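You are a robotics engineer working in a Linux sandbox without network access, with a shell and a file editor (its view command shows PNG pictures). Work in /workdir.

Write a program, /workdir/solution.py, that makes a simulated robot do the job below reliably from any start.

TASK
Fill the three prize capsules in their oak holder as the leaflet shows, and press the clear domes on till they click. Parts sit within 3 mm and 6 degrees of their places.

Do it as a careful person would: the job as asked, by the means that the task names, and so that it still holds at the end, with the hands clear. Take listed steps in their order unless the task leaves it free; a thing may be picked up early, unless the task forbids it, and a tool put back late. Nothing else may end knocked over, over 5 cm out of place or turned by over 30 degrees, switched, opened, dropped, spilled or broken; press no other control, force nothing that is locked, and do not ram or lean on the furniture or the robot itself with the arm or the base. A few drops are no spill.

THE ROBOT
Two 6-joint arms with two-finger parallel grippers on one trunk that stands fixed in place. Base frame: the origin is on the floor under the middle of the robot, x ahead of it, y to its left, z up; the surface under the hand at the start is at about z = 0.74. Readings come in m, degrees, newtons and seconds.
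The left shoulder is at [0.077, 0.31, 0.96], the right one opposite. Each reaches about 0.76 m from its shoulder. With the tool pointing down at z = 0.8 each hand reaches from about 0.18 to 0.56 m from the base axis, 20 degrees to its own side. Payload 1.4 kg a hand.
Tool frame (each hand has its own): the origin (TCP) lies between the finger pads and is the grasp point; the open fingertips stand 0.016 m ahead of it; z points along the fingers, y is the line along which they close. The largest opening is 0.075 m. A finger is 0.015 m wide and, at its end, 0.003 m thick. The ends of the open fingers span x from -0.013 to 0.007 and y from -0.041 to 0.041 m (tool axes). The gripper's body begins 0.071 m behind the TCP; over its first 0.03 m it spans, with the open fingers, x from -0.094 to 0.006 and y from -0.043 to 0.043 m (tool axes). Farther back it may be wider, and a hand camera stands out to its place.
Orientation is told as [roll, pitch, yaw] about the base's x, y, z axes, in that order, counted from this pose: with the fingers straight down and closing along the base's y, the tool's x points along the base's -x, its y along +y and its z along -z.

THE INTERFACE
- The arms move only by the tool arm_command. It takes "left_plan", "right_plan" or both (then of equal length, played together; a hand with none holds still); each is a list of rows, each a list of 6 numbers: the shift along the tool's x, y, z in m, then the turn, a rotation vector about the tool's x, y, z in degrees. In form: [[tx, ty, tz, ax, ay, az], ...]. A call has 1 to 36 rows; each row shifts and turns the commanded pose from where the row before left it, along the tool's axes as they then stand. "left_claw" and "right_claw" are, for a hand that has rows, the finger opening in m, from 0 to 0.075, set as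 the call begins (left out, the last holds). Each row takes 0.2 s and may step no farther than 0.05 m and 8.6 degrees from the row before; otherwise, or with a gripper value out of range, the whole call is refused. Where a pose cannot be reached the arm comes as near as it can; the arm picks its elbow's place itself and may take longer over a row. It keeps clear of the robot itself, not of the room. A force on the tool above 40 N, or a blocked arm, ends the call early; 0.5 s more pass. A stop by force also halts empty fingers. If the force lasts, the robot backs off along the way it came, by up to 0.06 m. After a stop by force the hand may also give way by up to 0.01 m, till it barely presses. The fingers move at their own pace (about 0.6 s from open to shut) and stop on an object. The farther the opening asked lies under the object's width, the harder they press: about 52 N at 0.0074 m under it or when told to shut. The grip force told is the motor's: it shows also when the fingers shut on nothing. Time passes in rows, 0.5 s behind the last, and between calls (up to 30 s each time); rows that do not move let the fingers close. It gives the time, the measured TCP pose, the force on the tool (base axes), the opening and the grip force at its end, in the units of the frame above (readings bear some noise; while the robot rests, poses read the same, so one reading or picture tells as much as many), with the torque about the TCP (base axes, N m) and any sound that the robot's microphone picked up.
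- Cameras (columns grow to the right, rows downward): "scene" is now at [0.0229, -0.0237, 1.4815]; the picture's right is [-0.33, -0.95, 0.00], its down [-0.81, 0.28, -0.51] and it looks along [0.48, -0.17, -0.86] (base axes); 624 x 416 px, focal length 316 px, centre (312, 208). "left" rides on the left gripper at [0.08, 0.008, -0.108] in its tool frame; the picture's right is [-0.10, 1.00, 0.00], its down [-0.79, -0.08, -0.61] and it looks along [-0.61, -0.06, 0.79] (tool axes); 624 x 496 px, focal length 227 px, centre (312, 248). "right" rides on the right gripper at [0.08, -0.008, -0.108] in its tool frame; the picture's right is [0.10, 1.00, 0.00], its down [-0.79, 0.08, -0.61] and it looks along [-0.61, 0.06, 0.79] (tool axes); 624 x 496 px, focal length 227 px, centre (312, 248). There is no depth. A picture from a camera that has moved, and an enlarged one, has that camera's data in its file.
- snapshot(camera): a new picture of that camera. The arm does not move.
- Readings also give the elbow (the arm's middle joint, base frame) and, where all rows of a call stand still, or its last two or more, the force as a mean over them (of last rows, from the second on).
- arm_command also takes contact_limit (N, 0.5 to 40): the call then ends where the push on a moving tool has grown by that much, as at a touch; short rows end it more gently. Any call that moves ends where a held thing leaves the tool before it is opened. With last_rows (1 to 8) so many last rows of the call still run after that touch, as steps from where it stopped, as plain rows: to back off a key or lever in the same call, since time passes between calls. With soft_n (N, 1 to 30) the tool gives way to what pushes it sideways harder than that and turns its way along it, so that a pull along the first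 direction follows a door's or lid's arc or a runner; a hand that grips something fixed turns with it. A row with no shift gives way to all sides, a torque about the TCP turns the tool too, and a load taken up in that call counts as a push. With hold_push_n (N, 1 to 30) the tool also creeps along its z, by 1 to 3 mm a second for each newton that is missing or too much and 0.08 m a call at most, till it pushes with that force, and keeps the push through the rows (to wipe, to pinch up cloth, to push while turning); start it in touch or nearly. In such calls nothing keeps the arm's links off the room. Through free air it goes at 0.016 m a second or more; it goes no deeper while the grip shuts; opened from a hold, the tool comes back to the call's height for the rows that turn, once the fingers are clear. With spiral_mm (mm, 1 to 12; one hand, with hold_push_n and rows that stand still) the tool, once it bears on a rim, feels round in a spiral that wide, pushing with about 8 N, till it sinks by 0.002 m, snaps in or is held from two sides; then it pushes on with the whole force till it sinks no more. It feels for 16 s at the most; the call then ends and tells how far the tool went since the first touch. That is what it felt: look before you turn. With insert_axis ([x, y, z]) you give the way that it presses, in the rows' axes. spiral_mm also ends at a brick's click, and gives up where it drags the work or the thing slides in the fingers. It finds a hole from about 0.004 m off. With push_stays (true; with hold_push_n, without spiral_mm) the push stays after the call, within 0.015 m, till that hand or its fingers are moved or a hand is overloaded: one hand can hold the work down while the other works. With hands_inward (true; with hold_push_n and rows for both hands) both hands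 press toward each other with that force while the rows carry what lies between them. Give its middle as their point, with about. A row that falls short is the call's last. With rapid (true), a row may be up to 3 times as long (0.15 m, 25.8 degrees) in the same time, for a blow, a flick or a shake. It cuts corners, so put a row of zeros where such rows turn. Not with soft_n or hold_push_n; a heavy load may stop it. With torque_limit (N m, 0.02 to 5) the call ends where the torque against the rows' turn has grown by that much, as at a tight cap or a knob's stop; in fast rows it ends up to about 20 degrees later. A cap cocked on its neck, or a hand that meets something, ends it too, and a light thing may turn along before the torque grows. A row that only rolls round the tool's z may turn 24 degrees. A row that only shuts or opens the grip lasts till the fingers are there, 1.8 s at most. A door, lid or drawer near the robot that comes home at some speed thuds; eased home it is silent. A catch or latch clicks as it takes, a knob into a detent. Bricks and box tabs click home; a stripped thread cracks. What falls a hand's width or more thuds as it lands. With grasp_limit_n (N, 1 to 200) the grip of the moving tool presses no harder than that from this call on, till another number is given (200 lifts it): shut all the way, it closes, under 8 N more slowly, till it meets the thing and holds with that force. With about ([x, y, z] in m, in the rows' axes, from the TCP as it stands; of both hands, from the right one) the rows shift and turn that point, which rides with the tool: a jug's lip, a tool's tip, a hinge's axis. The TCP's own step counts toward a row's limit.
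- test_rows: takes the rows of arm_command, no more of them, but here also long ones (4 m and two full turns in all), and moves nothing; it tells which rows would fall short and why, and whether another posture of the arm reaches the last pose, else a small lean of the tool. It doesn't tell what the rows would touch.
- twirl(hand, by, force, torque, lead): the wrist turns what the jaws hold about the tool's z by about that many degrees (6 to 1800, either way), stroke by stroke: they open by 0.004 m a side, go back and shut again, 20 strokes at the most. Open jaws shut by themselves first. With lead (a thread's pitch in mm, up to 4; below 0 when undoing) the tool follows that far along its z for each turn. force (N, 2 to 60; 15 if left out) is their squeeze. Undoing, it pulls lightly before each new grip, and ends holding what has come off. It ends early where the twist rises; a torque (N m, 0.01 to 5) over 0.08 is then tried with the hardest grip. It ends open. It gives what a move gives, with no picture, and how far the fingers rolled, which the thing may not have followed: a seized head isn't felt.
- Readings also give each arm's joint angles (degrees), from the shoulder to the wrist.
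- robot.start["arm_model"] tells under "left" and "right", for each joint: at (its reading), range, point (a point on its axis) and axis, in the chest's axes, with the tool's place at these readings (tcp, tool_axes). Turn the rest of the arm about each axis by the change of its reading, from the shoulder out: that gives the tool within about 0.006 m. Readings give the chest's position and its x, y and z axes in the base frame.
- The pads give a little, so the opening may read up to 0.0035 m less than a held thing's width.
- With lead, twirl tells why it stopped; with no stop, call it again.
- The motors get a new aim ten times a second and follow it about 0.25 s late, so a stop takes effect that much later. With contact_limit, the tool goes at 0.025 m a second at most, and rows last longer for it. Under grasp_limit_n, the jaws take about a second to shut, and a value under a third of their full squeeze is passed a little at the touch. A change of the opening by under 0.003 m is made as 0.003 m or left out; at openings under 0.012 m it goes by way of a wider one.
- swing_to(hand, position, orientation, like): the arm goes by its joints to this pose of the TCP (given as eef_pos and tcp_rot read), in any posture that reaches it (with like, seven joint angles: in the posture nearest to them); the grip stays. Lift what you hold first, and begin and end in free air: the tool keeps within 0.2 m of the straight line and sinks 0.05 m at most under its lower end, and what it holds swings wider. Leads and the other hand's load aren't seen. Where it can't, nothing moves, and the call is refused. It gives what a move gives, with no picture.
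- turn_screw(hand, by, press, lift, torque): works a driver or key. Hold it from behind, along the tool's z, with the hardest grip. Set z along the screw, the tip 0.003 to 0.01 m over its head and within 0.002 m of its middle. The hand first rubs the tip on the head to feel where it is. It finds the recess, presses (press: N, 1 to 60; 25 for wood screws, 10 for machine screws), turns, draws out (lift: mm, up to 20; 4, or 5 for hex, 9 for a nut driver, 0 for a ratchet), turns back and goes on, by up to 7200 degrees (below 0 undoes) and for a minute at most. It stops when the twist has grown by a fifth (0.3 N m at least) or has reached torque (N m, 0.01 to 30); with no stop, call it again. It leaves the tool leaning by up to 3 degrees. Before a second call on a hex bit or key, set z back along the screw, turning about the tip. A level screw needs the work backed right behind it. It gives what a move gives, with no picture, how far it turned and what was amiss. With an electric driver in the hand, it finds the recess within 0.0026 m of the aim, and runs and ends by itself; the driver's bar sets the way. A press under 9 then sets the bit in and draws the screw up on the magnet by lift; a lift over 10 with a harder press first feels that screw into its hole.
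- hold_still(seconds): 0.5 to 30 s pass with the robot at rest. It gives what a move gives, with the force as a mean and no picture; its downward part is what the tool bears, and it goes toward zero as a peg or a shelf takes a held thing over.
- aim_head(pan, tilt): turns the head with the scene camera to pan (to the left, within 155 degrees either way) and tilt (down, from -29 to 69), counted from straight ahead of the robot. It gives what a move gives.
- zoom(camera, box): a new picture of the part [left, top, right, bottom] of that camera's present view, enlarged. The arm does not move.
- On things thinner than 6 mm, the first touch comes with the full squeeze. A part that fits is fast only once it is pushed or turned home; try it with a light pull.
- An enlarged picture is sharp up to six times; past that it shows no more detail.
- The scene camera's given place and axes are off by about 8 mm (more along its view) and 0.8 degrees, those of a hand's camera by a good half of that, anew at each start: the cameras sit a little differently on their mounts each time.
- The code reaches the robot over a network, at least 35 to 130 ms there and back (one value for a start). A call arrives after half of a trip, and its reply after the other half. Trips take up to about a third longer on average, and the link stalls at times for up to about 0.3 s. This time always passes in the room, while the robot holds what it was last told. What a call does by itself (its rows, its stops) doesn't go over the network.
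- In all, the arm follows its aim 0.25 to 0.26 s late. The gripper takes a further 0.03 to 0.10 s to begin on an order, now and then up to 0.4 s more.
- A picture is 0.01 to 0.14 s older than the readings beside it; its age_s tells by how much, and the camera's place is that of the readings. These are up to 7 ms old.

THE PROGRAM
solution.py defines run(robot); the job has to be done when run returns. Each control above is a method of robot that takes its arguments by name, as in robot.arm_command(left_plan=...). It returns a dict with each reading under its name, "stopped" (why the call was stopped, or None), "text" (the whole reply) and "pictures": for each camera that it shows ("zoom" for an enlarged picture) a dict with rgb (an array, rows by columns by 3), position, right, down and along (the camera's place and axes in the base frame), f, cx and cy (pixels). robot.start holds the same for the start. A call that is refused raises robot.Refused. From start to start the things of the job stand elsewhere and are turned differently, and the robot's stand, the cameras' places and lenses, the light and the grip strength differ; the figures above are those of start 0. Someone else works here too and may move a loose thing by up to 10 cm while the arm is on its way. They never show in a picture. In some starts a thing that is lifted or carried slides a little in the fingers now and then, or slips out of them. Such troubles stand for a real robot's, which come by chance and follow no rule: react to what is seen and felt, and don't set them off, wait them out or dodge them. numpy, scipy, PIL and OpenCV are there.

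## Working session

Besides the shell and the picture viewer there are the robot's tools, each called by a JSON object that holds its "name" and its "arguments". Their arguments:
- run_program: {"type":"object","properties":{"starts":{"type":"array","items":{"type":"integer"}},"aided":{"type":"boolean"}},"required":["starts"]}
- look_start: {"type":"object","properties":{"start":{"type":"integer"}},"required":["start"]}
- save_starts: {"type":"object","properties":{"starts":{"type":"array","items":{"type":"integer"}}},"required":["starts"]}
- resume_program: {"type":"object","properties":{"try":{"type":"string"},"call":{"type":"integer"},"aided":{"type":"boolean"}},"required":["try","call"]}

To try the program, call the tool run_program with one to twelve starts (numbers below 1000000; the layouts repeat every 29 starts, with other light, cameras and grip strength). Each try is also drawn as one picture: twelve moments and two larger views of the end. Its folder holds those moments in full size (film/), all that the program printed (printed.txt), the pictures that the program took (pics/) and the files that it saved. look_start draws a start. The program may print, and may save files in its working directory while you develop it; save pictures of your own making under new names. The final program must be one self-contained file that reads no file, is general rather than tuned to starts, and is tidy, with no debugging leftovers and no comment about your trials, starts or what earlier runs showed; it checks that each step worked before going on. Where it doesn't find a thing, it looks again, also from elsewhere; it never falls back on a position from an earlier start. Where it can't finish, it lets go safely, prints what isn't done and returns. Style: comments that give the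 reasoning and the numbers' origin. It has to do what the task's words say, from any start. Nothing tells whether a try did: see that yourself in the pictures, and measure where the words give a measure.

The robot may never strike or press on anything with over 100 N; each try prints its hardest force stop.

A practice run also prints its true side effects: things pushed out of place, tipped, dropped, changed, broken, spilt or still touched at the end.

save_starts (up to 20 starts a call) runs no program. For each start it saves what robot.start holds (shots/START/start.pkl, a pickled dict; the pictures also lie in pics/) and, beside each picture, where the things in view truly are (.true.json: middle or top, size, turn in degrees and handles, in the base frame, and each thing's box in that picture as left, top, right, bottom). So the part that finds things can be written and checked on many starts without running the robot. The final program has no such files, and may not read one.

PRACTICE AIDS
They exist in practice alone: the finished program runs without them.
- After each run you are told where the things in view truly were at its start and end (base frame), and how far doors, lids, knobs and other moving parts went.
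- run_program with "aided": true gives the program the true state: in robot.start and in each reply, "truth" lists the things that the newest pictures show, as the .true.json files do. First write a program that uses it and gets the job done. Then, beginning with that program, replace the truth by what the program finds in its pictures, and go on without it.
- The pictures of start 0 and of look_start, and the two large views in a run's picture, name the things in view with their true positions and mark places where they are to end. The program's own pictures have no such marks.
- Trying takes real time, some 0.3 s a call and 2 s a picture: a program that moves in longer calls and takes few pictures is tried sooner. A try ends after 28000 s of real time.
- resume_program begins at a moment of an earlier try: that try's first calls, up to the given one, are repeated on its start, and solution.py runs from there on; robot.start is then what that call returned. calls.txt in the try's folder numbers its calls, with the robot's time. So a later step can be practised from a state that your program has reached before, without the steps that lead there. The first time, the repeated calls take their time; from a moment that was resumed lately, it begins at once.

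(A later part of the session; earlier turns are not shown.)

```bash
cd /workdir && wc -l src/*.py && cat src/g_job.py
```

```text
  111 src/a_base.py
  135 src/b_shapes.py
  386 src/c_vision.py
  381 src/d_arm.py
  222 src/e_table.py
  167 src/f_plan.py
  539 src/g_job.py
 1941 total
# ---------------------------------------------------------------- handling

def level(where):
    return upright(where[:3, 3], yaw_of(where))


def sight(view, shape, where, reach, height=1.5, tilt=0.5):
    """Fit a thing that is expected within reach of this pose; height and tilt are in doubt by so much."""
    turns = (-8, 0, 8) if shape in CHARMS.values() else (0,)
    guesses = variants(where, (-1.5 * height, 0, 1.5 * height), turns)
    return hunt(view, shape, guesses, spread(reach / MM, height, tilt, max(turns) + 0.1), reach, 1 * MM)


def in_hand(arm, shape, hold, view):
    """The tool's pose in the axes of the part that it holds, which may have slid since the grasp.

    The fit is made in axes whose y is the fingers' line: flat pads fix the part along that line
    and leave it free to slide and to swivel round it.
    """
    facing = upright([0, 0, 0], heading_of(hold))
    frame = arm.tool @ inverse(hold) @ facing
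    view = view.seen_from(frame)
    charm = shape in CHARMS.values()
    guesses = variants(inverse(facing), (-6, -3, 0, 3, 6), (-8, 0, 8) if charm else (0,))
    sigma = np.r_[np.array([3, 1, 3] if charm else [4, 0.4, 4]) * MM, np.array([1, 2, 4] if charm else [1, 6, 0.1]) * DEG]
    found = None
    for swivel in (0, -10, 10):  # a swivel looks much like a shift, so it is believed only if it fits clearly better
        swivelled = [nudged(guess, [0, 0, 0, 0, swivel * DEG, 0]) for guess in guesses]
        other = hunt(view, shape.lifted if shape is DOME else shape, swivelled, sigma, 6 * MM, 1 * MM)
        if found is None or other.support > found.support + 0.06:
            found = other
        if found.support > 0.9:
            break
    if found.support < 0.45:
        raise Trouble("the %s isn't in the hand as it should be" % shape.name)
    return inverse(frame @ found.where) @ arm.tool


def in_mouth(view, seat):
    """Pixels all over the mouth of the cup in this hole."""
    return view.project(apply(seat, np.vstack([ring(radius * MM, CUP_HEIGHT) for radius in (5, 9, 12, 15)])))[None]


def check_grip(arm, shape, hold):
    """The pads give, so the opening may read up to 3.5 mm less than the part's width."""
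    if not -4.5 * MM < arm.width - width_across(shape, np.array([heading_of(hold)]))[0] < 3 * MM:
        raise Trouble("the fingers are %.0f mm apart, which isn't the %s" % (arm.width / MM, shape.name))


def lowest_tip(tool):
    return apply(tool, finger(1, 0)[0])[:, 2].min()


def lower(arm, tool, ready, across, floor=TABLE):
    """Down to the pose, lined up to within across at the height ready above it; False if blocked.

    The fingertips stay above the floor, even if a part that sits high in them has to fall a little.
    """
    above = shifted(tool, UP * ready)
    tool = shifted(tool, UP * max(floor + 2 * MM - lowest_tip(tool), 0))
    arm.line(above, pace=8 * MM)
    if not arm.settle(above, across, 2 * MM):
        return False
    arm.line(shifted(tool, UP * 6 * MM), pace=5 * MM)  # in one go the soft wrist would dip too far
    if arm.settle(tool, 1.5 * MM, 1.2 * MM):
        return True
    return np.linalg.norm(gap(arm.tool, tool)[:3]) < 4.5 * MM  # a touch so late is the ground's


def release(arm, opening):
    arm.open(opening)
    arm.line(shifted(arm.tool, UP * HOVER), pace=10 * MM)


# ---------------------------------------------------------------- the job

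class Job:
    """Every step looks first and acts on what it sees, so it can be repeated till it is done."""

    TRIES = 12
    DIRECT = 5  # a plan that costs more is worth a stop on the way, to change grip or hands

    def __init__(self, robot):
        self.robot, self.head = robot, Head(robot)
        self.arms = [Arm(robot, side) for side in ("left", "right")]
        self.fitted, self.misses, self.room = [], [], None

    # ---- looking

    def park(self, but=None):
        for arm in self.arms:
            if arm is not but:
                arm.park()

    def face_holder(self):
        self.park()
        if not any(self.head.aim(pan, tilt) for pan, tilt in ((0, 58), (0, 52), (12, 60), (-12, 60))):
            raise Trouble("the holder doesn't show")
        return True

    def doubted(self):
        """What the head has taken for a part twice over where the hand then saw none."""
        return [miss for miss in self.misses
                if sum(other.shape is miss.shape and apart(other.where, miss.where) < 8 * MM for other in self.misses) > 1]

    def survey(self, near=0.24, far=0.73):
        self.park()
        view = self.head.panorama(near, far)
        self.room = Room(view, self.head.holder, things_in(view, self.head.holder, self.fitted, self.doubted()))

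    def loose(self, shape=None):
        return [thing for thing in self.room.things[len(self.fitted):] if thing.shape in GRIPS and shape in (None, thing.shape)]

    def find(self, shape):
        """The loose parts of this kind; if the head shows none, it looks wider, and then the hands do."""
        self.survey()
        if not self.loose(shape):
            self.survey(0.12, 0.8)
        for arm in self.arms:
            for tool in arm.viewpoints(self.room.holder, 2):
                if not self.loose(shape):
                    self.park(but=arm)
                    arm.sweep(tool, claw=0.075)
                    view = arm.look(apply(arm.camera, [[-2, -2, 1], [2, 2, 1]]))
                    self.room.things = things_in(view, self.room.holder, self.room.things, self.doubted())
        if not self.loose(shape):
            raise Trouble("no %s shows" % shape.name)
        self.park()
        return [self.close_up(thing) for thing in self.loose(shape)]

    def close_up(self, thing):
        """A charm as the head's sharpest picture shows it, with its loop; other parts as they are."""
        shape, where = thing
        if shape not in CHARMS.values():
            return thing
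        view = self.head.look(around(shape, where, 20 * MM)).behind(self.room.without(where).pieces())
        guesses = variants(where, yaws=np.arange(0, 360 / shape.folds, 12))
        where = level(hunt(view, shape, guesses, spread(5, 0.3, 0.3, 15), 5 * MM, 1 * MM).where)
        ways = ways_round(shape, where)
        return Thing(shape, ways[loop_signs(view, shape, ways).argmax()])

    def see_holder(self, arm, load=()):
        """Where the holder is for this arm just now, backlash and all; it also betters the calibration."""
        holder = self.room.holder
        view = arm.look(around(HOLDER, holder, 5 * MM), self.room.pieces()[1:] + list(load), still=True)
        found = hunt(view, HOLDER, variants(holder, (-2, 0, 2)), spread(3, 2, 0.5, 0.7), 4 * MM, 1 * MM)
        if found.support < 0.65:
            return holder
        seen = inverse(view.camera) @ found.where
        arm.learn(view, found, holder)
        return arm.camera @ seen

    # ---- taking and putting

    def hover(self, arm, tool, opening, thing):
        """Bring the empty hand over this pose; gives where its camera shows the thing from there."""
        shape, where = thing
        self.park(but=arm)
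        travel(arm, self.room, shifted(tool, UP * HOVER), opening)
        if self.in_hole(where):
            arm.rest()
            return level(self.see_holder(arm) @ inverse(self.room.holder) @ where)
        on_holder = where[2, 3] > TABLE + 5 * MM  # then the holder, the room's first piece, hides nothing
        view = arm.look(around(shape, where, 16 * MM), self.room.without(where).pieces()[int(on_holder):])
        if visible_edges(view, shape, where)[-1] < 0.25:
            return where  # what hides it is the holder, and near that the head is right within a millimetre
        found = sight(view, showing(shape, where), where, 14 * MM)
        if found.support < 0.5:
            self.misses.append(thing)
            raise Trouble("the %s isn't where the head saw it" % shape.name)
        return level(found.where)

    def in_hole(self, where):
        return any(apart(where, seat) < 3 * MM for seat in seats(self.room.holder))

    def reach_for(self, thing, plan):
        return self.hover(plan.arm, thing.where @ plan.hold, plan.opening, thing)

    def grip(self, shape, where, plan, force):
        arm, tool = plan.arm, where @ plan.hold
        if not lower(arm, tool, shape.height - GRIPS[shape].tip + 3 * MM, 1.5 * MM):
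            raise Trouble("something is in the fingers' way at the %s" % shape.name)
        if self.in_hole(where):  # shut off its middle, the fingers would roll the cup along the hole's wall
            arm.settle(tool, 0.5 * MM, 2 * MM)
        arm.close(force)
        check_grip(arm, shape, plan.hold)

    def carry(self, thing, plan, put):
        """Take the thing and have it put; if that fails with the thing in hand, it goes back on the table."""
        shape, arm = thing.shape, plan.arm
        self.grip(shape, self.reach_for(thing, plan), plan, GRIPS[shape].force)
        self.room = self.room.without(thing.where)
        try:
            arm.line(shifted(arm.tool, UP * HOVER), pace=10 * MM)
            put(shape, plan)
        except Exception:
            arm.note(self.robot.hold_still(seconds=1))
            if arm.holding:
                spot = upright(free_spot([arm], self.room)[:3, 3])
                facing = arm.chain.azimuth(spot) - heading_of(plan.hold)
                self.set_down(shape, plan._replace(goal=upright(spot[:3, 3], facing)), careful=False)
            raise

    def bring(self, shape, plan, rise=HOVER):
        """Carry the held part to just above its goal; gives the hold as it is now."""
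        arm = plan.arm
        load = apply(inverse(plan.hold), shape.points[::7])
        travel(arm, self.room, shifted(plan.goal @ plan.hold, UP * rise), arm.width, load)
        check_grip(arm, shape, plan.hold)
        return self.held(arm, shape, plan.hold)

    def held(self, arm, shape, hold):
        return in_hand(arm, shape, hold, arm.look(around(shape, arm.tool @ inverse(hold), 10 * MM)))

    def set_down(self, shape, plan, careful=True):
        arm = plan.arm
        try:
            hold = self.bring(shape, plan)
        except Trouble:
            if careful:
                raise
            hold = plan.hold
        lower(arm, plan.goal @ hold, 8 * MM, 3 * MM)
        release(arm, plan.opening)

    def relay(self, thing, goal):
        """The plan that takes the thing to a free spot, and the dearer of the two legs' costs."""
        others = self.room.without(thing.where)
        spot = free_spot(self.arms, others)
        first = best_plan(self.arms, self.room, thing, spot)
        second = best_plan(self.arms, others, Thing(thing.shape, first.goal), goal)
        return first, max(first.cost, second.cost)

    def is_wedged(self, thing, plan):
        """Whether it is a charm so near something that no finger fits well between."""
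        near = self.room.without(thing.where).clearance(apply(thing.where, UP * 6 * MM))
        return thing.shape in CHARMS.values() and plan.cost > 2 * self.DIRECT and near < 30 * MM

    def move_aside(self, thing, plan):
        """Carry the thing to the plan's free spot; a wedged charm is drawn 25 mm clear instead."""
        if self.is_wedged(thing, plan):
            ways = ring(25 * MM, 0, count=24)
            paths = apply(thing.where, UP * 6 * MM) + ways * np.linspace(0.2, 1, 5)[:, None, None]
            self.slide(thing, ways[self.room.without(thing.where).clearance(paths).sum(0).argmax()], thing)
        else:
            self.carry(thing, plan, self.set_down)

    def slide(self, charm, way, mark):
        """Slide the charm with the shut fingers' tip; mark is a thing that shows on the way down.

        Leaning by about 32 degrees, the fingers' wedge has 6 mm of room all round in a cup's mouth.
        """
        corner, top = np.array([6, 0, 16.5]) * MM, apply(charm.where, UP * (charm.shape.height + 2 * MM))
        arm, tool = easiest_pose(self.arms, self.room.without(mark.where), top, corner, (28, 32, 36), 0)
        seen = self.hover(arm, tool, 0, mark)
        if not lower(arm, shifted(tool, gap(mark.where, seen)[:3]), 14 * MM, 1 * MM):
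            raise Trouble("the fingertips don't get to the %s" % charm.shape.name)
        arm.rub(way)

    def deliver(self, things, goal, put):
        """Take one of these things to the goal, or else half way; gives whether it got there."""
        plans = [best_plan(self.arms, self.room, thing, goal) for thing in things]
        thing, plan = min(zip(things, plans), key=lambda pair: pair[1].cost)
        if plan.cost > self.DIRECT:
            first, cost = self.relay(thing, goal)
            if cost < plan.cost - 1 or self.is_wedged(thing, first):
                self.move_aside(thing, first)
                return False
        if plan.cost > 40:
            raise Trouble("no hand gets at the %s" % thing.shape.name)
        self.carry(thing, plan, put)
        return True

    # ---- step 0: calibration, and parts that the filled holder would shield

    def calibrate(self, arm):
        self.survey()
        arm.calibrate(self.room)
        return True

    def clear_shielded(self):
        self.survey()
        spot = free_spot(self.arms, self.room)
        for thing in map(self.close_up, self.loose()):
            done = [(CUPS["pink"], 0), (DOME, CUP_SHOULDER)][:1 + (thing.shape is DOME)]
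            later = self.room.having(self.room.things + [Thing(shape, shifted(seat, UP * rise))
                                                         for seat in seats(self.room.holder) for shape, rise in done])
            now, then = (best_plan(self.arms, room, thing, spot) for room in (self.room, later))
            if then.cost > max(self.DIRECT, now.cost + 2) or self.is_wedged(thing, now):
                self.move_aside(thing, now)
                return False
        return True

    # ---- step 1: the cups

    def fit_cup(self, cup, seat):
        self.fitted = [thing for thing in self.fitted if thing.shape is not cup]
        if not self.in_place(cup.seated, seat):
            if not (self.deliver(self.find(cup), seat, self.put_cup) and self.in_place(cup.seated, seat)):
                return False
        self.fitted.append(Thing(cup, seat))
        return True

    def in_place(self, shape, where):
        """Whether the head shows the thing right there; a cup on its hole's rim would look 5 mm off."""
        self.park()
        view = self.head.look(around(shape, where, 20 * MM))
        found = sight(view, shape, where, 6 * MM, height=0.2)
        coloured = search(view, shape, found.where, 0, 1 * MM)[0] > 0.35
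        return found.support > 0.6 and apart(found.where, where) < 2 * MM and coloured

    def put_cup(self, cup, plan):
        arm, holder = plan.arm, self.room.holder
        hold = self.bring(cup, plan, HOLE_DEPTH + 30 * MM)
        self.see_holder(arm, placed(cup, arm.tool @ inverse(hold)))
        # The hole has 1 mm of play. A camera errs most along its line of sight, so a cup that
        # stops on the rim is aimed off that way first, and then across.
        for aside in np.array([[0, 0, 0], [-1, 0, 0], [1, 0, 0], [0, -1, 0], [0, 1, 0]]) * 1.2 * MM:
            view = self.look_at_both(arm, cup, hold, plan.goal)
            hold = in_hand(arm, cup, plan.hold, view)
            found = sight(view.behind(view.blockers + self.room.pieces()[1:] + placed(cup, arm.tool @ inverse(hold))),
                          HOLDER, holder, 4 * MM)
            if found.support < 0.5:
                raise Trouble("the %s's hole doesn't show" % cup.name)
            tool = shifted(plan.goal, gap(plan.goal, found.where @ inverse(holder) @ plan.goal)[:3]) @ hold
            tool = shifted(tool, turn(UP * heading_of(tool)) @ aside)
            if lower(arm, tool, HOLE_DEPTH + 3 * MM, 0.6 * MM, TABLE + HOLDER_HEIGHT):
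                return release(arm, plan.opening - 4 * MM)
            arm.line(shifted(tool, UP * (HOLE_DEPTH + 30 * MM)))
        raise Trouble("the %s doesn't go into its hole" % cup.name)

    def look_at_both(self, arm, shape, hold, goal):
        """One picture of the held part and its goal, so that the arm's errors drop out between them."""
        return arm.look(np.vstack([around(shape, where, 4 * MM) for where in (arm.tool @ inverse(hold), shifted(goal, -UP * 6 * MM))]))

    # ---- step 2: the charms

    def fit_charm(self, charm, cup, seat):
        """Fingers that fit round a charm don't fit into the cup, so it is let go in the mouth.

        It may bounce. Its place is then put right with a fingertip, its turn by turning the cup.
        """
        if not self.fit_cup(cup, seat):
            return False
        if not self.filled(charm, seat):
            self.deliver(self.find(charm), shifted(seat, UP * CUP_HEIGHT), self.put_charm)
            return False
        aim, slid = np.zeros(3), False
        for attempt in range(14):
            # Most of the task's 3 mm and 6 degrees is kept back: the cup has 1 mm of play in its
            # hole, and the dome's click may jolt the charm by as much, and by 3 degrees.
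            near, straight = (0.8 + 0.07 * attempt) * MM, (2 + 0.1 * attempt) * DEG
            way, where = self.way_home(self.top_view(seat), charm, seat, range(360 // charm.folds))
            angle = wrap(yaw_of(seat) - yaw_of(where))
            if np.linalg.norm(way) < near and abs(angle) < straight:
                # A charm that leans on the wall may look well placed from one side, but not from two.
                way, where = self.way_home(self.mouth_view(seat), charm, seat, [-angle / DEG])
                if np.linalg.norm(way) < near + 0.7 * MM:
                    self.fitted.append(Thing(charm, where))
                    return True
            if np.linalg.norm(way) < near:
                self.turn_cup(seat, angle)
            else:  # part of a slide's miss comes again, so the next aims off by a third of it
                aim, slid = aim + way / 3 * slid, True
                self.slide(Thing(charm, where), way + aim, Thing(cup, seat))
        return False

    def way_home(self, view, charm, seat, yaws):
        """The level shift from the charm to the middle of its cup, and its pose."""
        cup = Thing(self.cup_at(seat), self.see_cup(view, seat))
        where = charm_in(view, charm, cup, yaws)
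        return gap(where, cup.where)[:3] * [1, 1, 0], where

    def mouth_view(self, seat):
        self.park()
        return self.head.look(around(CUPS["pink"], seat, 10 * MM))

    def top_view(self, seat):
        """A hand's view into the cup from nearly straight above, squared up by the holder."""
        sight_line = self.arms[0].mount[:3, 3] * [1, 0, 1] + UP * 0.16
        arm, tool = easiest_pose(self.arms, self.room, seat[:3, 3] + UP * 10 * MM, sight_line, (4, 8, 12, 16), 0.03)
        self.park(but=arm)
        travel(arm, self.room, tool, 0.03)
        arm.rest()
        holder = self.see_holder(arm)
        view = arm.look(around(CUPS["pink"], seat, 8 * MM), still=True)
        view.camera = self.room.holder @ inverse(holder) @ view.camera
        return view

    def filled(self, charm, seat):
        """Seen from the head, a charm fills about a third of the mouth."""
        view = self.mouth_view(seat)
        return sample(view.likeness(charm), in_mouth(view, seat)).mean() > 0.1

    def cup_at(self, seat):
        return next(thing.shape for thing in self.fitted if apart(thing.where, seat) < 5 * MM)

    def see_cup(self, view, goal, load=()):
        """The pose of the cup under the goal, as this view of the hand's has it."""
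        seat = upright([*goal[:2, 3], TABLE + SEAT], yaw_of(self.room.holder))
        cup = self.cup_at(seat).seated
        found = sight(view.behind(view.blockers + list(load)), cup, seat, 4 * MM, height=0.7)
        if found.support < 0.5:
            raise Trouble("the %s doesn't show in its hole" % cup.name)
        return found.where

    def put_charm(self, charm, plan):
        arm = plan.arm
        hold = self.bring(charm, plan, rise=20 * MM)
        self.see_holder(arm, placed(charm, arm.tool @ inverse(hold)))
        hold, goal = self.line_up(charm, plan, hold, 6 * MM)
        # The fingertips stay just above the rim: opened in the mouth, they would wedge and lift the cup.
        tool = goal @ hold
        tool = shifted(tool, UP * (goal[2, 3] + 1.5 * MM - lowest_tip(tool)))
        arm.line(tool, pace=4 * MM)
        if not arm.settle(tool, 0.5 * MM, 1.2 * MM):
            raise Trouble("the %s doesn't get over its cup" % charm.name)
        release(arm, arm.width + 4 * MM)

    def line_up(self, shape, plan, hold, rise):
        """Hold the part this far above its goal on a cup; gives hold and goal as they show from there."""
        arm = plan.arm
        near = shifted(plan.goal @ hold, UP * rise)
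        arm.line(near, pace=8 * MM)
        arm.settle(near, 1.5 * MM, 2 * MM)
        view = self.look_at_both(arm, shape, hold, plan.goal)
        hold = in_hand(arm, shape, plan.hold, view)
        cup = self.see_cup(view, plan.goal, [] if shape.clear else placed(shape, arm.tool @ inverse(hold)))
        return hold, upright(cup[:3, 3] + UP * (plan.goal[2, 3] - TABLE - SEAT), yaw_of(plan.goal))

    def turn_cup(self, seat, angle):
        cup = self.cup_at(seat)
        plan, angle = turning_plan(self.arms, self.room, Thing(cup, seat), angle)
        arm = plan.arm
        where = self.reach_for(Thing(cup, seat), plan)
        self.grip(cup, where, plan, 12)
        hold = inverse(where) @ arm.tool
        for share in np.linspace(0, 1, int(abs(angle) / (12 * DEG)) + 2)[1:]:
            arm.line(where @ upright([0, 0, 0], angle * share) @ hold)
        release(arm, plan.opening)

    # ---- step 3: the domes

    def fit_dome(self, charm, cup, seat):
        dome = Thing(DOME, shifted(seat, UP * CUP_SHOULDER))
        covered = self.covered(seat)
        if covered and not any(arm.clicked for arm in self.arms):
            self.press_dome(dome)
            return False
        for arm in self.arms:
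            arm.clicked = False
        if covered:
            self.fitted.append(dome)
        elif self.still_home(charm, seat) or self.fit_charm(charm, cup, seat):
            self.deliver(self.find(DOME), dome.where, self.put_dome)
        return covered

    def covered(self, seat):
        """A dome is milky: it takes the chroma in the mouth from about 0.6 down to 0.1."""
        view = self.mouth_view(seat)
        return np.median(sample(view.chroma, in_mouth(view, seat))) < 0.33

    def still_home(self, charm, seat):
        """A last look at the charm, as nothing can be put right under a dome."""
        if not self.filled(charm, seat):
            return False
        way, where = self.way_home(self.mouth_view(seat), charm, seat, range(-15, 16))
        return np.linalg.norm(way) < 2.2 * MM and abs(wrap(yaw_of(where) - yaw_of(seat))) < 4.5 * DEG

    def put_dome(self, dome, plan):
        hold = self.bring(dome, plan)
        self.see_holder(plan.arm, placed(dome, plan.arm.tool @ inverse(hold)))
        self.drop_dome(plan, hold, 14 * MM)

    def drop_dome(self, plan, hold, rise):
        """Held, a dome jams on the spigot's edge; let go just above it, it slides on by itself."""
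        arm = plan.arm
        hold, goal = self.line_up(DOME, plan, hold, rise)
        tool = shifted(goal @ hold, UP * 8.5 * MM)
        arm.line(tool, pace=4 * MM)
        if not arm.settle(tool, 0.4 * MM, 1.2 * MM):
            raise Trouble("the dome doesn't get over its cup")
        release(arm, plan.opening - 4 * MM)

    def press_dome(self, dome):
        """Push fits go home under 6 to 30 N; the grip has to be firm enough to pass that on."""
        self.survey()
        self.room.things.append(dome)
        plan = best_plan(self.arms, self.room, dome, dome.where)._replace(goal=dome.where)
        where = self.reach_for(dome, plan)
        self.grip(DOME, shifted(where, UP * 2 * MM), plan, 40)
        plan.arm.press(where[:3, 3], (6, 12, 16, 19, 22, 25, 28, 32))
        if plan.arm.clicked:
            release(plan.arm, plan.opening)
        else:  # it sits askew: up and on again, but by less than the hole's depth, as the cup may come along
            self.drop_dome(plan, plan.hold, 8 * MM)

    # ---- all steps

    def steps(self):
        """The steps in the leaflet's order, as (what it brings about, method, arguments)."""
        yield "the holder found", self.face_holder, ()
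        for arm in self.arms:
            yield "the %s arm calibrated" % arm.side, self.calibrate, (arm,)
        yield "all parts within reach", self.clear_shielded, ()
        places = list(zip(LEAFLET, seats(self.head.holder)))
        for (colour, _), seat in places:
            yield "the %s cup in its hole" % colour, self.fit_cup, (CUPS[colour], seat)
        for (colour, charm), seat in places:
            yield "the %s in the %s cup" % (charm, colour), self.fit_charm, (CHARMS[charm], CUPS[colour], seat)
        for (colour, charm), seat in places:
            yield "a dome clicked on the %s cup" % colour, self.fit_dome, (CHARMS[charm], CUPS[colour], seat)

    def achieve(self, step, arguments):
        for _ in range(self.TRIES):
            try:
                if step(*arguments):
                    return True
            except Exception as trouble:  # a refused call, or a fit that breaks down, is met the same way
                print("Trying again:", trouble)
                self.let_go()
        return False

    def let_go(self):
        """Whatever the fingers are still shut on stands on something, or is gone."""
        for arm in self.arms:
            if arm.holding:
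                arm.open(arm.width + 10 * MM)


def run(robot):
    job = Job(robot)
    for aim, step, arguments in job.steps():
        if not job.achieve(step, arguments):
            print("Not done: %s, and what comes after it." % aim)
            break
    else:
        print("Done: three capsules are filled and clicked shut.")
    job.park()
```

```bash
cd /workdir && cat src/a_base.py src/b_shapes.py
```

```text
"""Fill three prize capsules in their oak holder and click the domes on.

The head camera maps the table, with the holder as its yardstick. The arms' readings are
degrees off, so each arm is calibrated by looking at the holder, and every grasp and every
fit is aimed with the hand camera, which sees part, fingers and holder in one picture.
Lengths are in m and angles in radians unless a name or comment says otherwise.
"""
import copy
from collections import namedtuple
from itertools import product

import cv2
import numpy as np
from scipy.ndimage import maximum_filter1d
from scipy.optimize import least_squares
from scipy.spatial import ConvexHull
from scipy.spatial.transform import Rotation

MM = 0.001
DEG = np.pi / 180
UP = np.array([0.0, 0.0, 1.0])
POINTING_DOWN = np.diag([-1.0, 1.0, -1.0])  # the tool's axes at zero roll, pitch and yaw
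TABLE = 0.74  # height of the table top, from the task

# The leaflet, from left to right as one faces the holder's label: cup colour and its charm.
# It shows each charm in the middle of its cup, with the loop pointing away from the label.
LEAFLET = (("pink", "star"), ("green", "heart"), ("blue", "flower"))

# Sizes of the holder and the parts, measured in enlarged pictures.
HOLDER_HALF = (36.3 * MM, 125.3 * MM)
HOLDER_HEIGHT = 20 * MM
HOLE_PITCH, HOLE_RADIUS, HOLE_DEPTH = 75 * MM, 18.3 * MM, 9 * MM
CUP_HEIGHT, CUP_SHOULDER, CUP_FLOOR, CUP_MOUTH = 28 * MM, 22 * MM, 3 * MM, 18 * MM
SEAT = HOLDER_HEIGHT - HOLE_DEPTH  # a cup's foot in its hole, above the table


class Trouble(Exception):
    """A step didn't work; the job looks at the table again and retries."""


# ---------------------------------------------------------------- poses (4 x 4 matrices)

def turn(vector):
    """Rotation matrix of a rotation vector."""
    return cv2.Rodrigues(np.asarray(vector, float))[0]


def turn_of(matrix):
    return Rotation.from_matrix(matrix).as_rotvec()


def pose(position=(0, 0, 0), rotation=np.eye(3)):
    result = np.eye(4)
    result[:3, :3], result[:3, 3] = rotation, position
    return result


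def inverse(t):
    return pose(-t[:3, :3].T @ t[:3, 3], t[:3, :3].T)


def apply(t, points):
    return np.asarray(points) @ t[:3, :3].T + t[:3, 3]


def nudged(t, step):
    """The pose shifted by step[:3] and turned about its own origin by step[3:] (world axes)."""
    return pose(t[:3, 3] + step[:3], turn(step[3:]) @ t[:3, :3])


def shifted(t, shift):
    return pose(t[:3, 3] + shift, t[:3, :3])


def gap(start, end):
    """The step that nudges one pose into another."""
    return np.r_[end[:3, 3] - start[:3, 3], turn_of(end[:3, :3] @ start[:3, :3].T)]


def upright(position, yaw=0.0):
    return pose(position, turn(UP * yaw))


def yaw_of(t):
    return np.arctan2(t[1, 0], t[0, 0])


def tilt_of(t):
    return np.arccos(np.clip(t[2, 2], -1, 1))


def wrap(angle):
    return (angle + np.pi) % (2 * np.pi) - np.pi


def apart(a, b):
    """Horizontal distance of two poses."""
    return np.linalg.norm(a[:2, 3] - b[:2, 3])


def spread(across, height, tilt, yaw):
    """Standard deviations of a pose, from mm and degrees."""
    return np.array([across * MM, across * MM, height * MM, tilt * DEG, tilt * DEG, yaw * DEG])


def tool_pose(reply, side):
    """The TCP's pose as the motors read it."""
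    angles = Rotation.from_euler("xyz", reply[side + "_tcp_rot"], degrees=True)
    return pose(reply[side + "_eef_pos"], angles.as_matrix() @ POINTING_DOWN)


# ---------------------------------------------------------------- shapes

def faces_of(piece):
    """The planes that bound a convex piece."""
    return np.unique(ConvexHull(piece).equations.round(9), axis=0)


class Shape:
    """A thing as convex pieces (for its outline) and closed edges that show from above.

    The origin lies in the middle of its foot. colour is (hue, its range, least chroma), the
    hue in degrees after white balance. signs tells for each piece and crease whether it is
    whiter (1) or darker (-1) inside; clear pieces don't hide each other. Edges below z = cut
    don't count.
    """

    def __init__(self, name, pieces, creases=(), colour=None, signs=None, clear=False, cut=-np.inf):
        self.name, self.pieces, self.creases = name, pieces, creases
        self.colour, self.signs, self.clear, self.cut = colour, signs, clear, cut
        self.solids = [] if clear else [faces_of(piece) for piece in pieces]
        self.points = np.vstack(pieces)
        self.height = self.points[:, 2].max()
        self.radius = np.hypot(self.points[:, 0], self.points[:, 1]).max()


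def ring(radius, z, y=0.0, count=48):
    angle = np.linspace(0, 2 * np.pi, count, endpoint=False)
    return np.c_[radius * np.cos(angle), y + radius * np.sin(angle), np.full(count, z)]


def lathe(*profile):
    """A convex round piece from (radius, height) pairs in mm."""
    return np.vstack([ring(r * MM, z * MM) for r, z in profile])


def holder_shape():
    """Only its top face counts: the lower edges melt into the shadow beside them."""
    top = np.array([[x * HOLDER_HALF[0], y * HOLDER_HALF[1], HOLDER_HEIGHT]
                    for x, y in ((-1, -1), (1, -1), (1, 1), (-1, 1))])
    holes = [ring(HOLE_RADIUS, HOLDER_HEIGHT, k * HOLE_PITCH) for k in (1, 0, -1)]
    return Shape("holder", [np.vstack([top, top - UP * HOLDER_HEIGHT])], [top] + holes, cut=HOLDER_HEIGHT - 0.1 * MM)


def cup_shape(name, hue, hue_range):
    """A foot, a wider band and the spigot that takes the dome; in a hole the foot is hidden."""
    foot, band = lathe((17.1, 0), (18, 1), (18, 12.9)), lathe((22, 12.9), (22, 22))
    spigot = lathe((19.65, 22), (19.65, 26.8), (18.6, 28))
    creases = [ring(CUP_MOUTH, CUP_HEIGHT), ring(19.65 * MM, CUP_SHOULDER), ring(22 * MM, CUP_SHOULDER)]
    shape = Shape(name, [foot, band, spigot], creases + [ring(22 * MM, 12.9 * MM)], (hue, hue_range, 0.22))
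    shape.seated = Shape(name, [band, spigot], creases, shape.colour)
    return shape


def dome_shape():
    """A short tube under a flattened half ball.

    On the table its inner wall shows through the outer one. Off it, its rim is a white ring,
    and white edges show some 0.1 mm wider than they are.
    """
    angles = np.linspace(0, 88 * DEG, 14)
    walls = [lathe((rim, 0), *zip(r * np.cos(angles), 11.8 + (top - 11.8) * np.sin(angles)))
             for rim, r, top in ((22, 22, 28), (20, 20.7, 26.8))]
    shape = Shape("dome", walls, clear=True)
    shape.lifted = Shape("dome", [walls[0] * 22.1 / 22], [ring(22.1 * MM, 0), ring(20.1 * MM, 0)],
                         signs=(1, 1, -1), clear=True)
    return shape


def charm_shape(name, sectors, loop, hue, hue_range, core=0):
    """A puffy charm from its outline: convex sectors (mm) round x = core, with the loop toward +x.

    Toward both faces the outline shrinks round that point.
    """
    layers = ((0, 0.72), (0.5, 0.845), (3.6, 1), (8.4, 1), (11.5, 0.845), (12, 0.72))
    pieces = [np.vstack([np.c_[sector * scale + [core, 0], np.full(len(sector), z)] for z, scale in layers]) * MM
              for sector in sectors]
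    shape = Shape(name, pieces, (), (hue, hue_range, 0.3))
    shape.face = [(sector * 0.87 + [core, 0]) * MM for sector in sectors]  # the lit top
    shape.loop = np.array([loop, 0, 6]) * MM
    shape.folds = 1 if core else 5  # so many ways round it has the same outline
    return shape


def five_fold(first, radii):
    """Five like sectors; the radii (mm) spread evenly over 72 degrees from the first angle on."""
    return [np.vstack([[0, 0], np.c_[radii * np.cos(a), radii * np.sin(a)]])
            for a in (np.linspace(first + 72 * k, first + 72 * (k + 1), len(radii)) * DEG for k in range(5))]


def heart_sectors():
    """The common heart curve, cut where it is hollow."""
    t = np.linspace(0, np.pi, 25)
    x = (13 * np.cos(t) - 5 * np.cos(2 * t) - 2 * np.cos(3 * t) - np.cos(4 * t)) * 0.79
    left, right = (np.c_[x, 16 * np.sin(t) ** 3 * 0.73 * side] for side in (1, -1))
    parts = (left[:18], right[:18], left[17:21], right[17:21], np.vstack([left[20:], right[20:]]))
    return [np.vstack([[0, 0], part]) for part in parts]


HOLDER = holder_shape()
DOME = dome_shape()
# The dispenser's clear tube is no part of the job, but it is tall and its collar looks like a dome.
TUBE = Shape("tube", [lathe((14, 0), (14, 70.6)), lathe((20.1, 70.6), (20.1, 75.6)), lathe((17.2, 75.6), (17.2, 82))],
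             [ring(15 * MM, 82 * MM)])
CUPS = {"pink": cup_shape("pink cup", 338, 16), "blue": cup_shape("blue cup", 217, 22),
        "green": cup_shape("green cup", 126, 17)}  # the dispenser's catch cup has hue 148
PETAL = np.array([7.4, 9.95, 10.95, 11.6, 11.8, 11.6, 10.95, 9.95, 7.4])
CHARMS = {"star": charm_shape("star", five_fold(-36, np.array([6.3, 12.05, 6.3])), 13, 49, 10),
          "heart": charm_shape("heart", heart_sectors(), 10, 357, 9, core=2),
          "flower": charm_shape("flower", five_fold(-18, PETAL), 13, 20, 10)}


def finger(side, opening):
    """A finger in tool axes, as seen from the side: a wedge whose +x edge is straight.

    Each row is a cut: z, the slanting edge's x and the thickness, in mm.
    """
    cuts = ((16.5, -5, 2.9), (-10, -28, 7.6), (-37, -56, 18), (-50, -92, 24), (-71, -92, 24))
    corners = [np.array([[x, side * (opening / MM / 2 + y), z] for x in (6, far) for y in (0, thick)])
               for z, far, thick in cuts]
    return [np.vstack(pair) * MM for pair in zip(corners, corners[1:])]


def hand_pieces(opening):
    """What hides things from the hand camera: both fingers and the gripper's body."""
    body = np.array([[x, y, z] for x in (6, -94) for y in (-50, 50) for z in (-62, -90)]) * MM
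    return finger(1, opening) + finger(-1, opening) + [body]


def rim_pieces(cup):
    """A flat collar round the mouth of a cup at this pose: it hides what the cup's wall hides."""
    inner, outer = (ring(radius, CUP_HEIGHT, count=16) for radius in (CUP_MOUTH + 0.8 * MM, 60 * MM))
    sectors = np.stack([inner, outer, np.roll(inner, 1, 0), np.roll(outer, 1, 0)], 1)
    return [apply(cup, np.vstack([sector, sector - UP * 0.2 * MM])) for sector in sectors]
```

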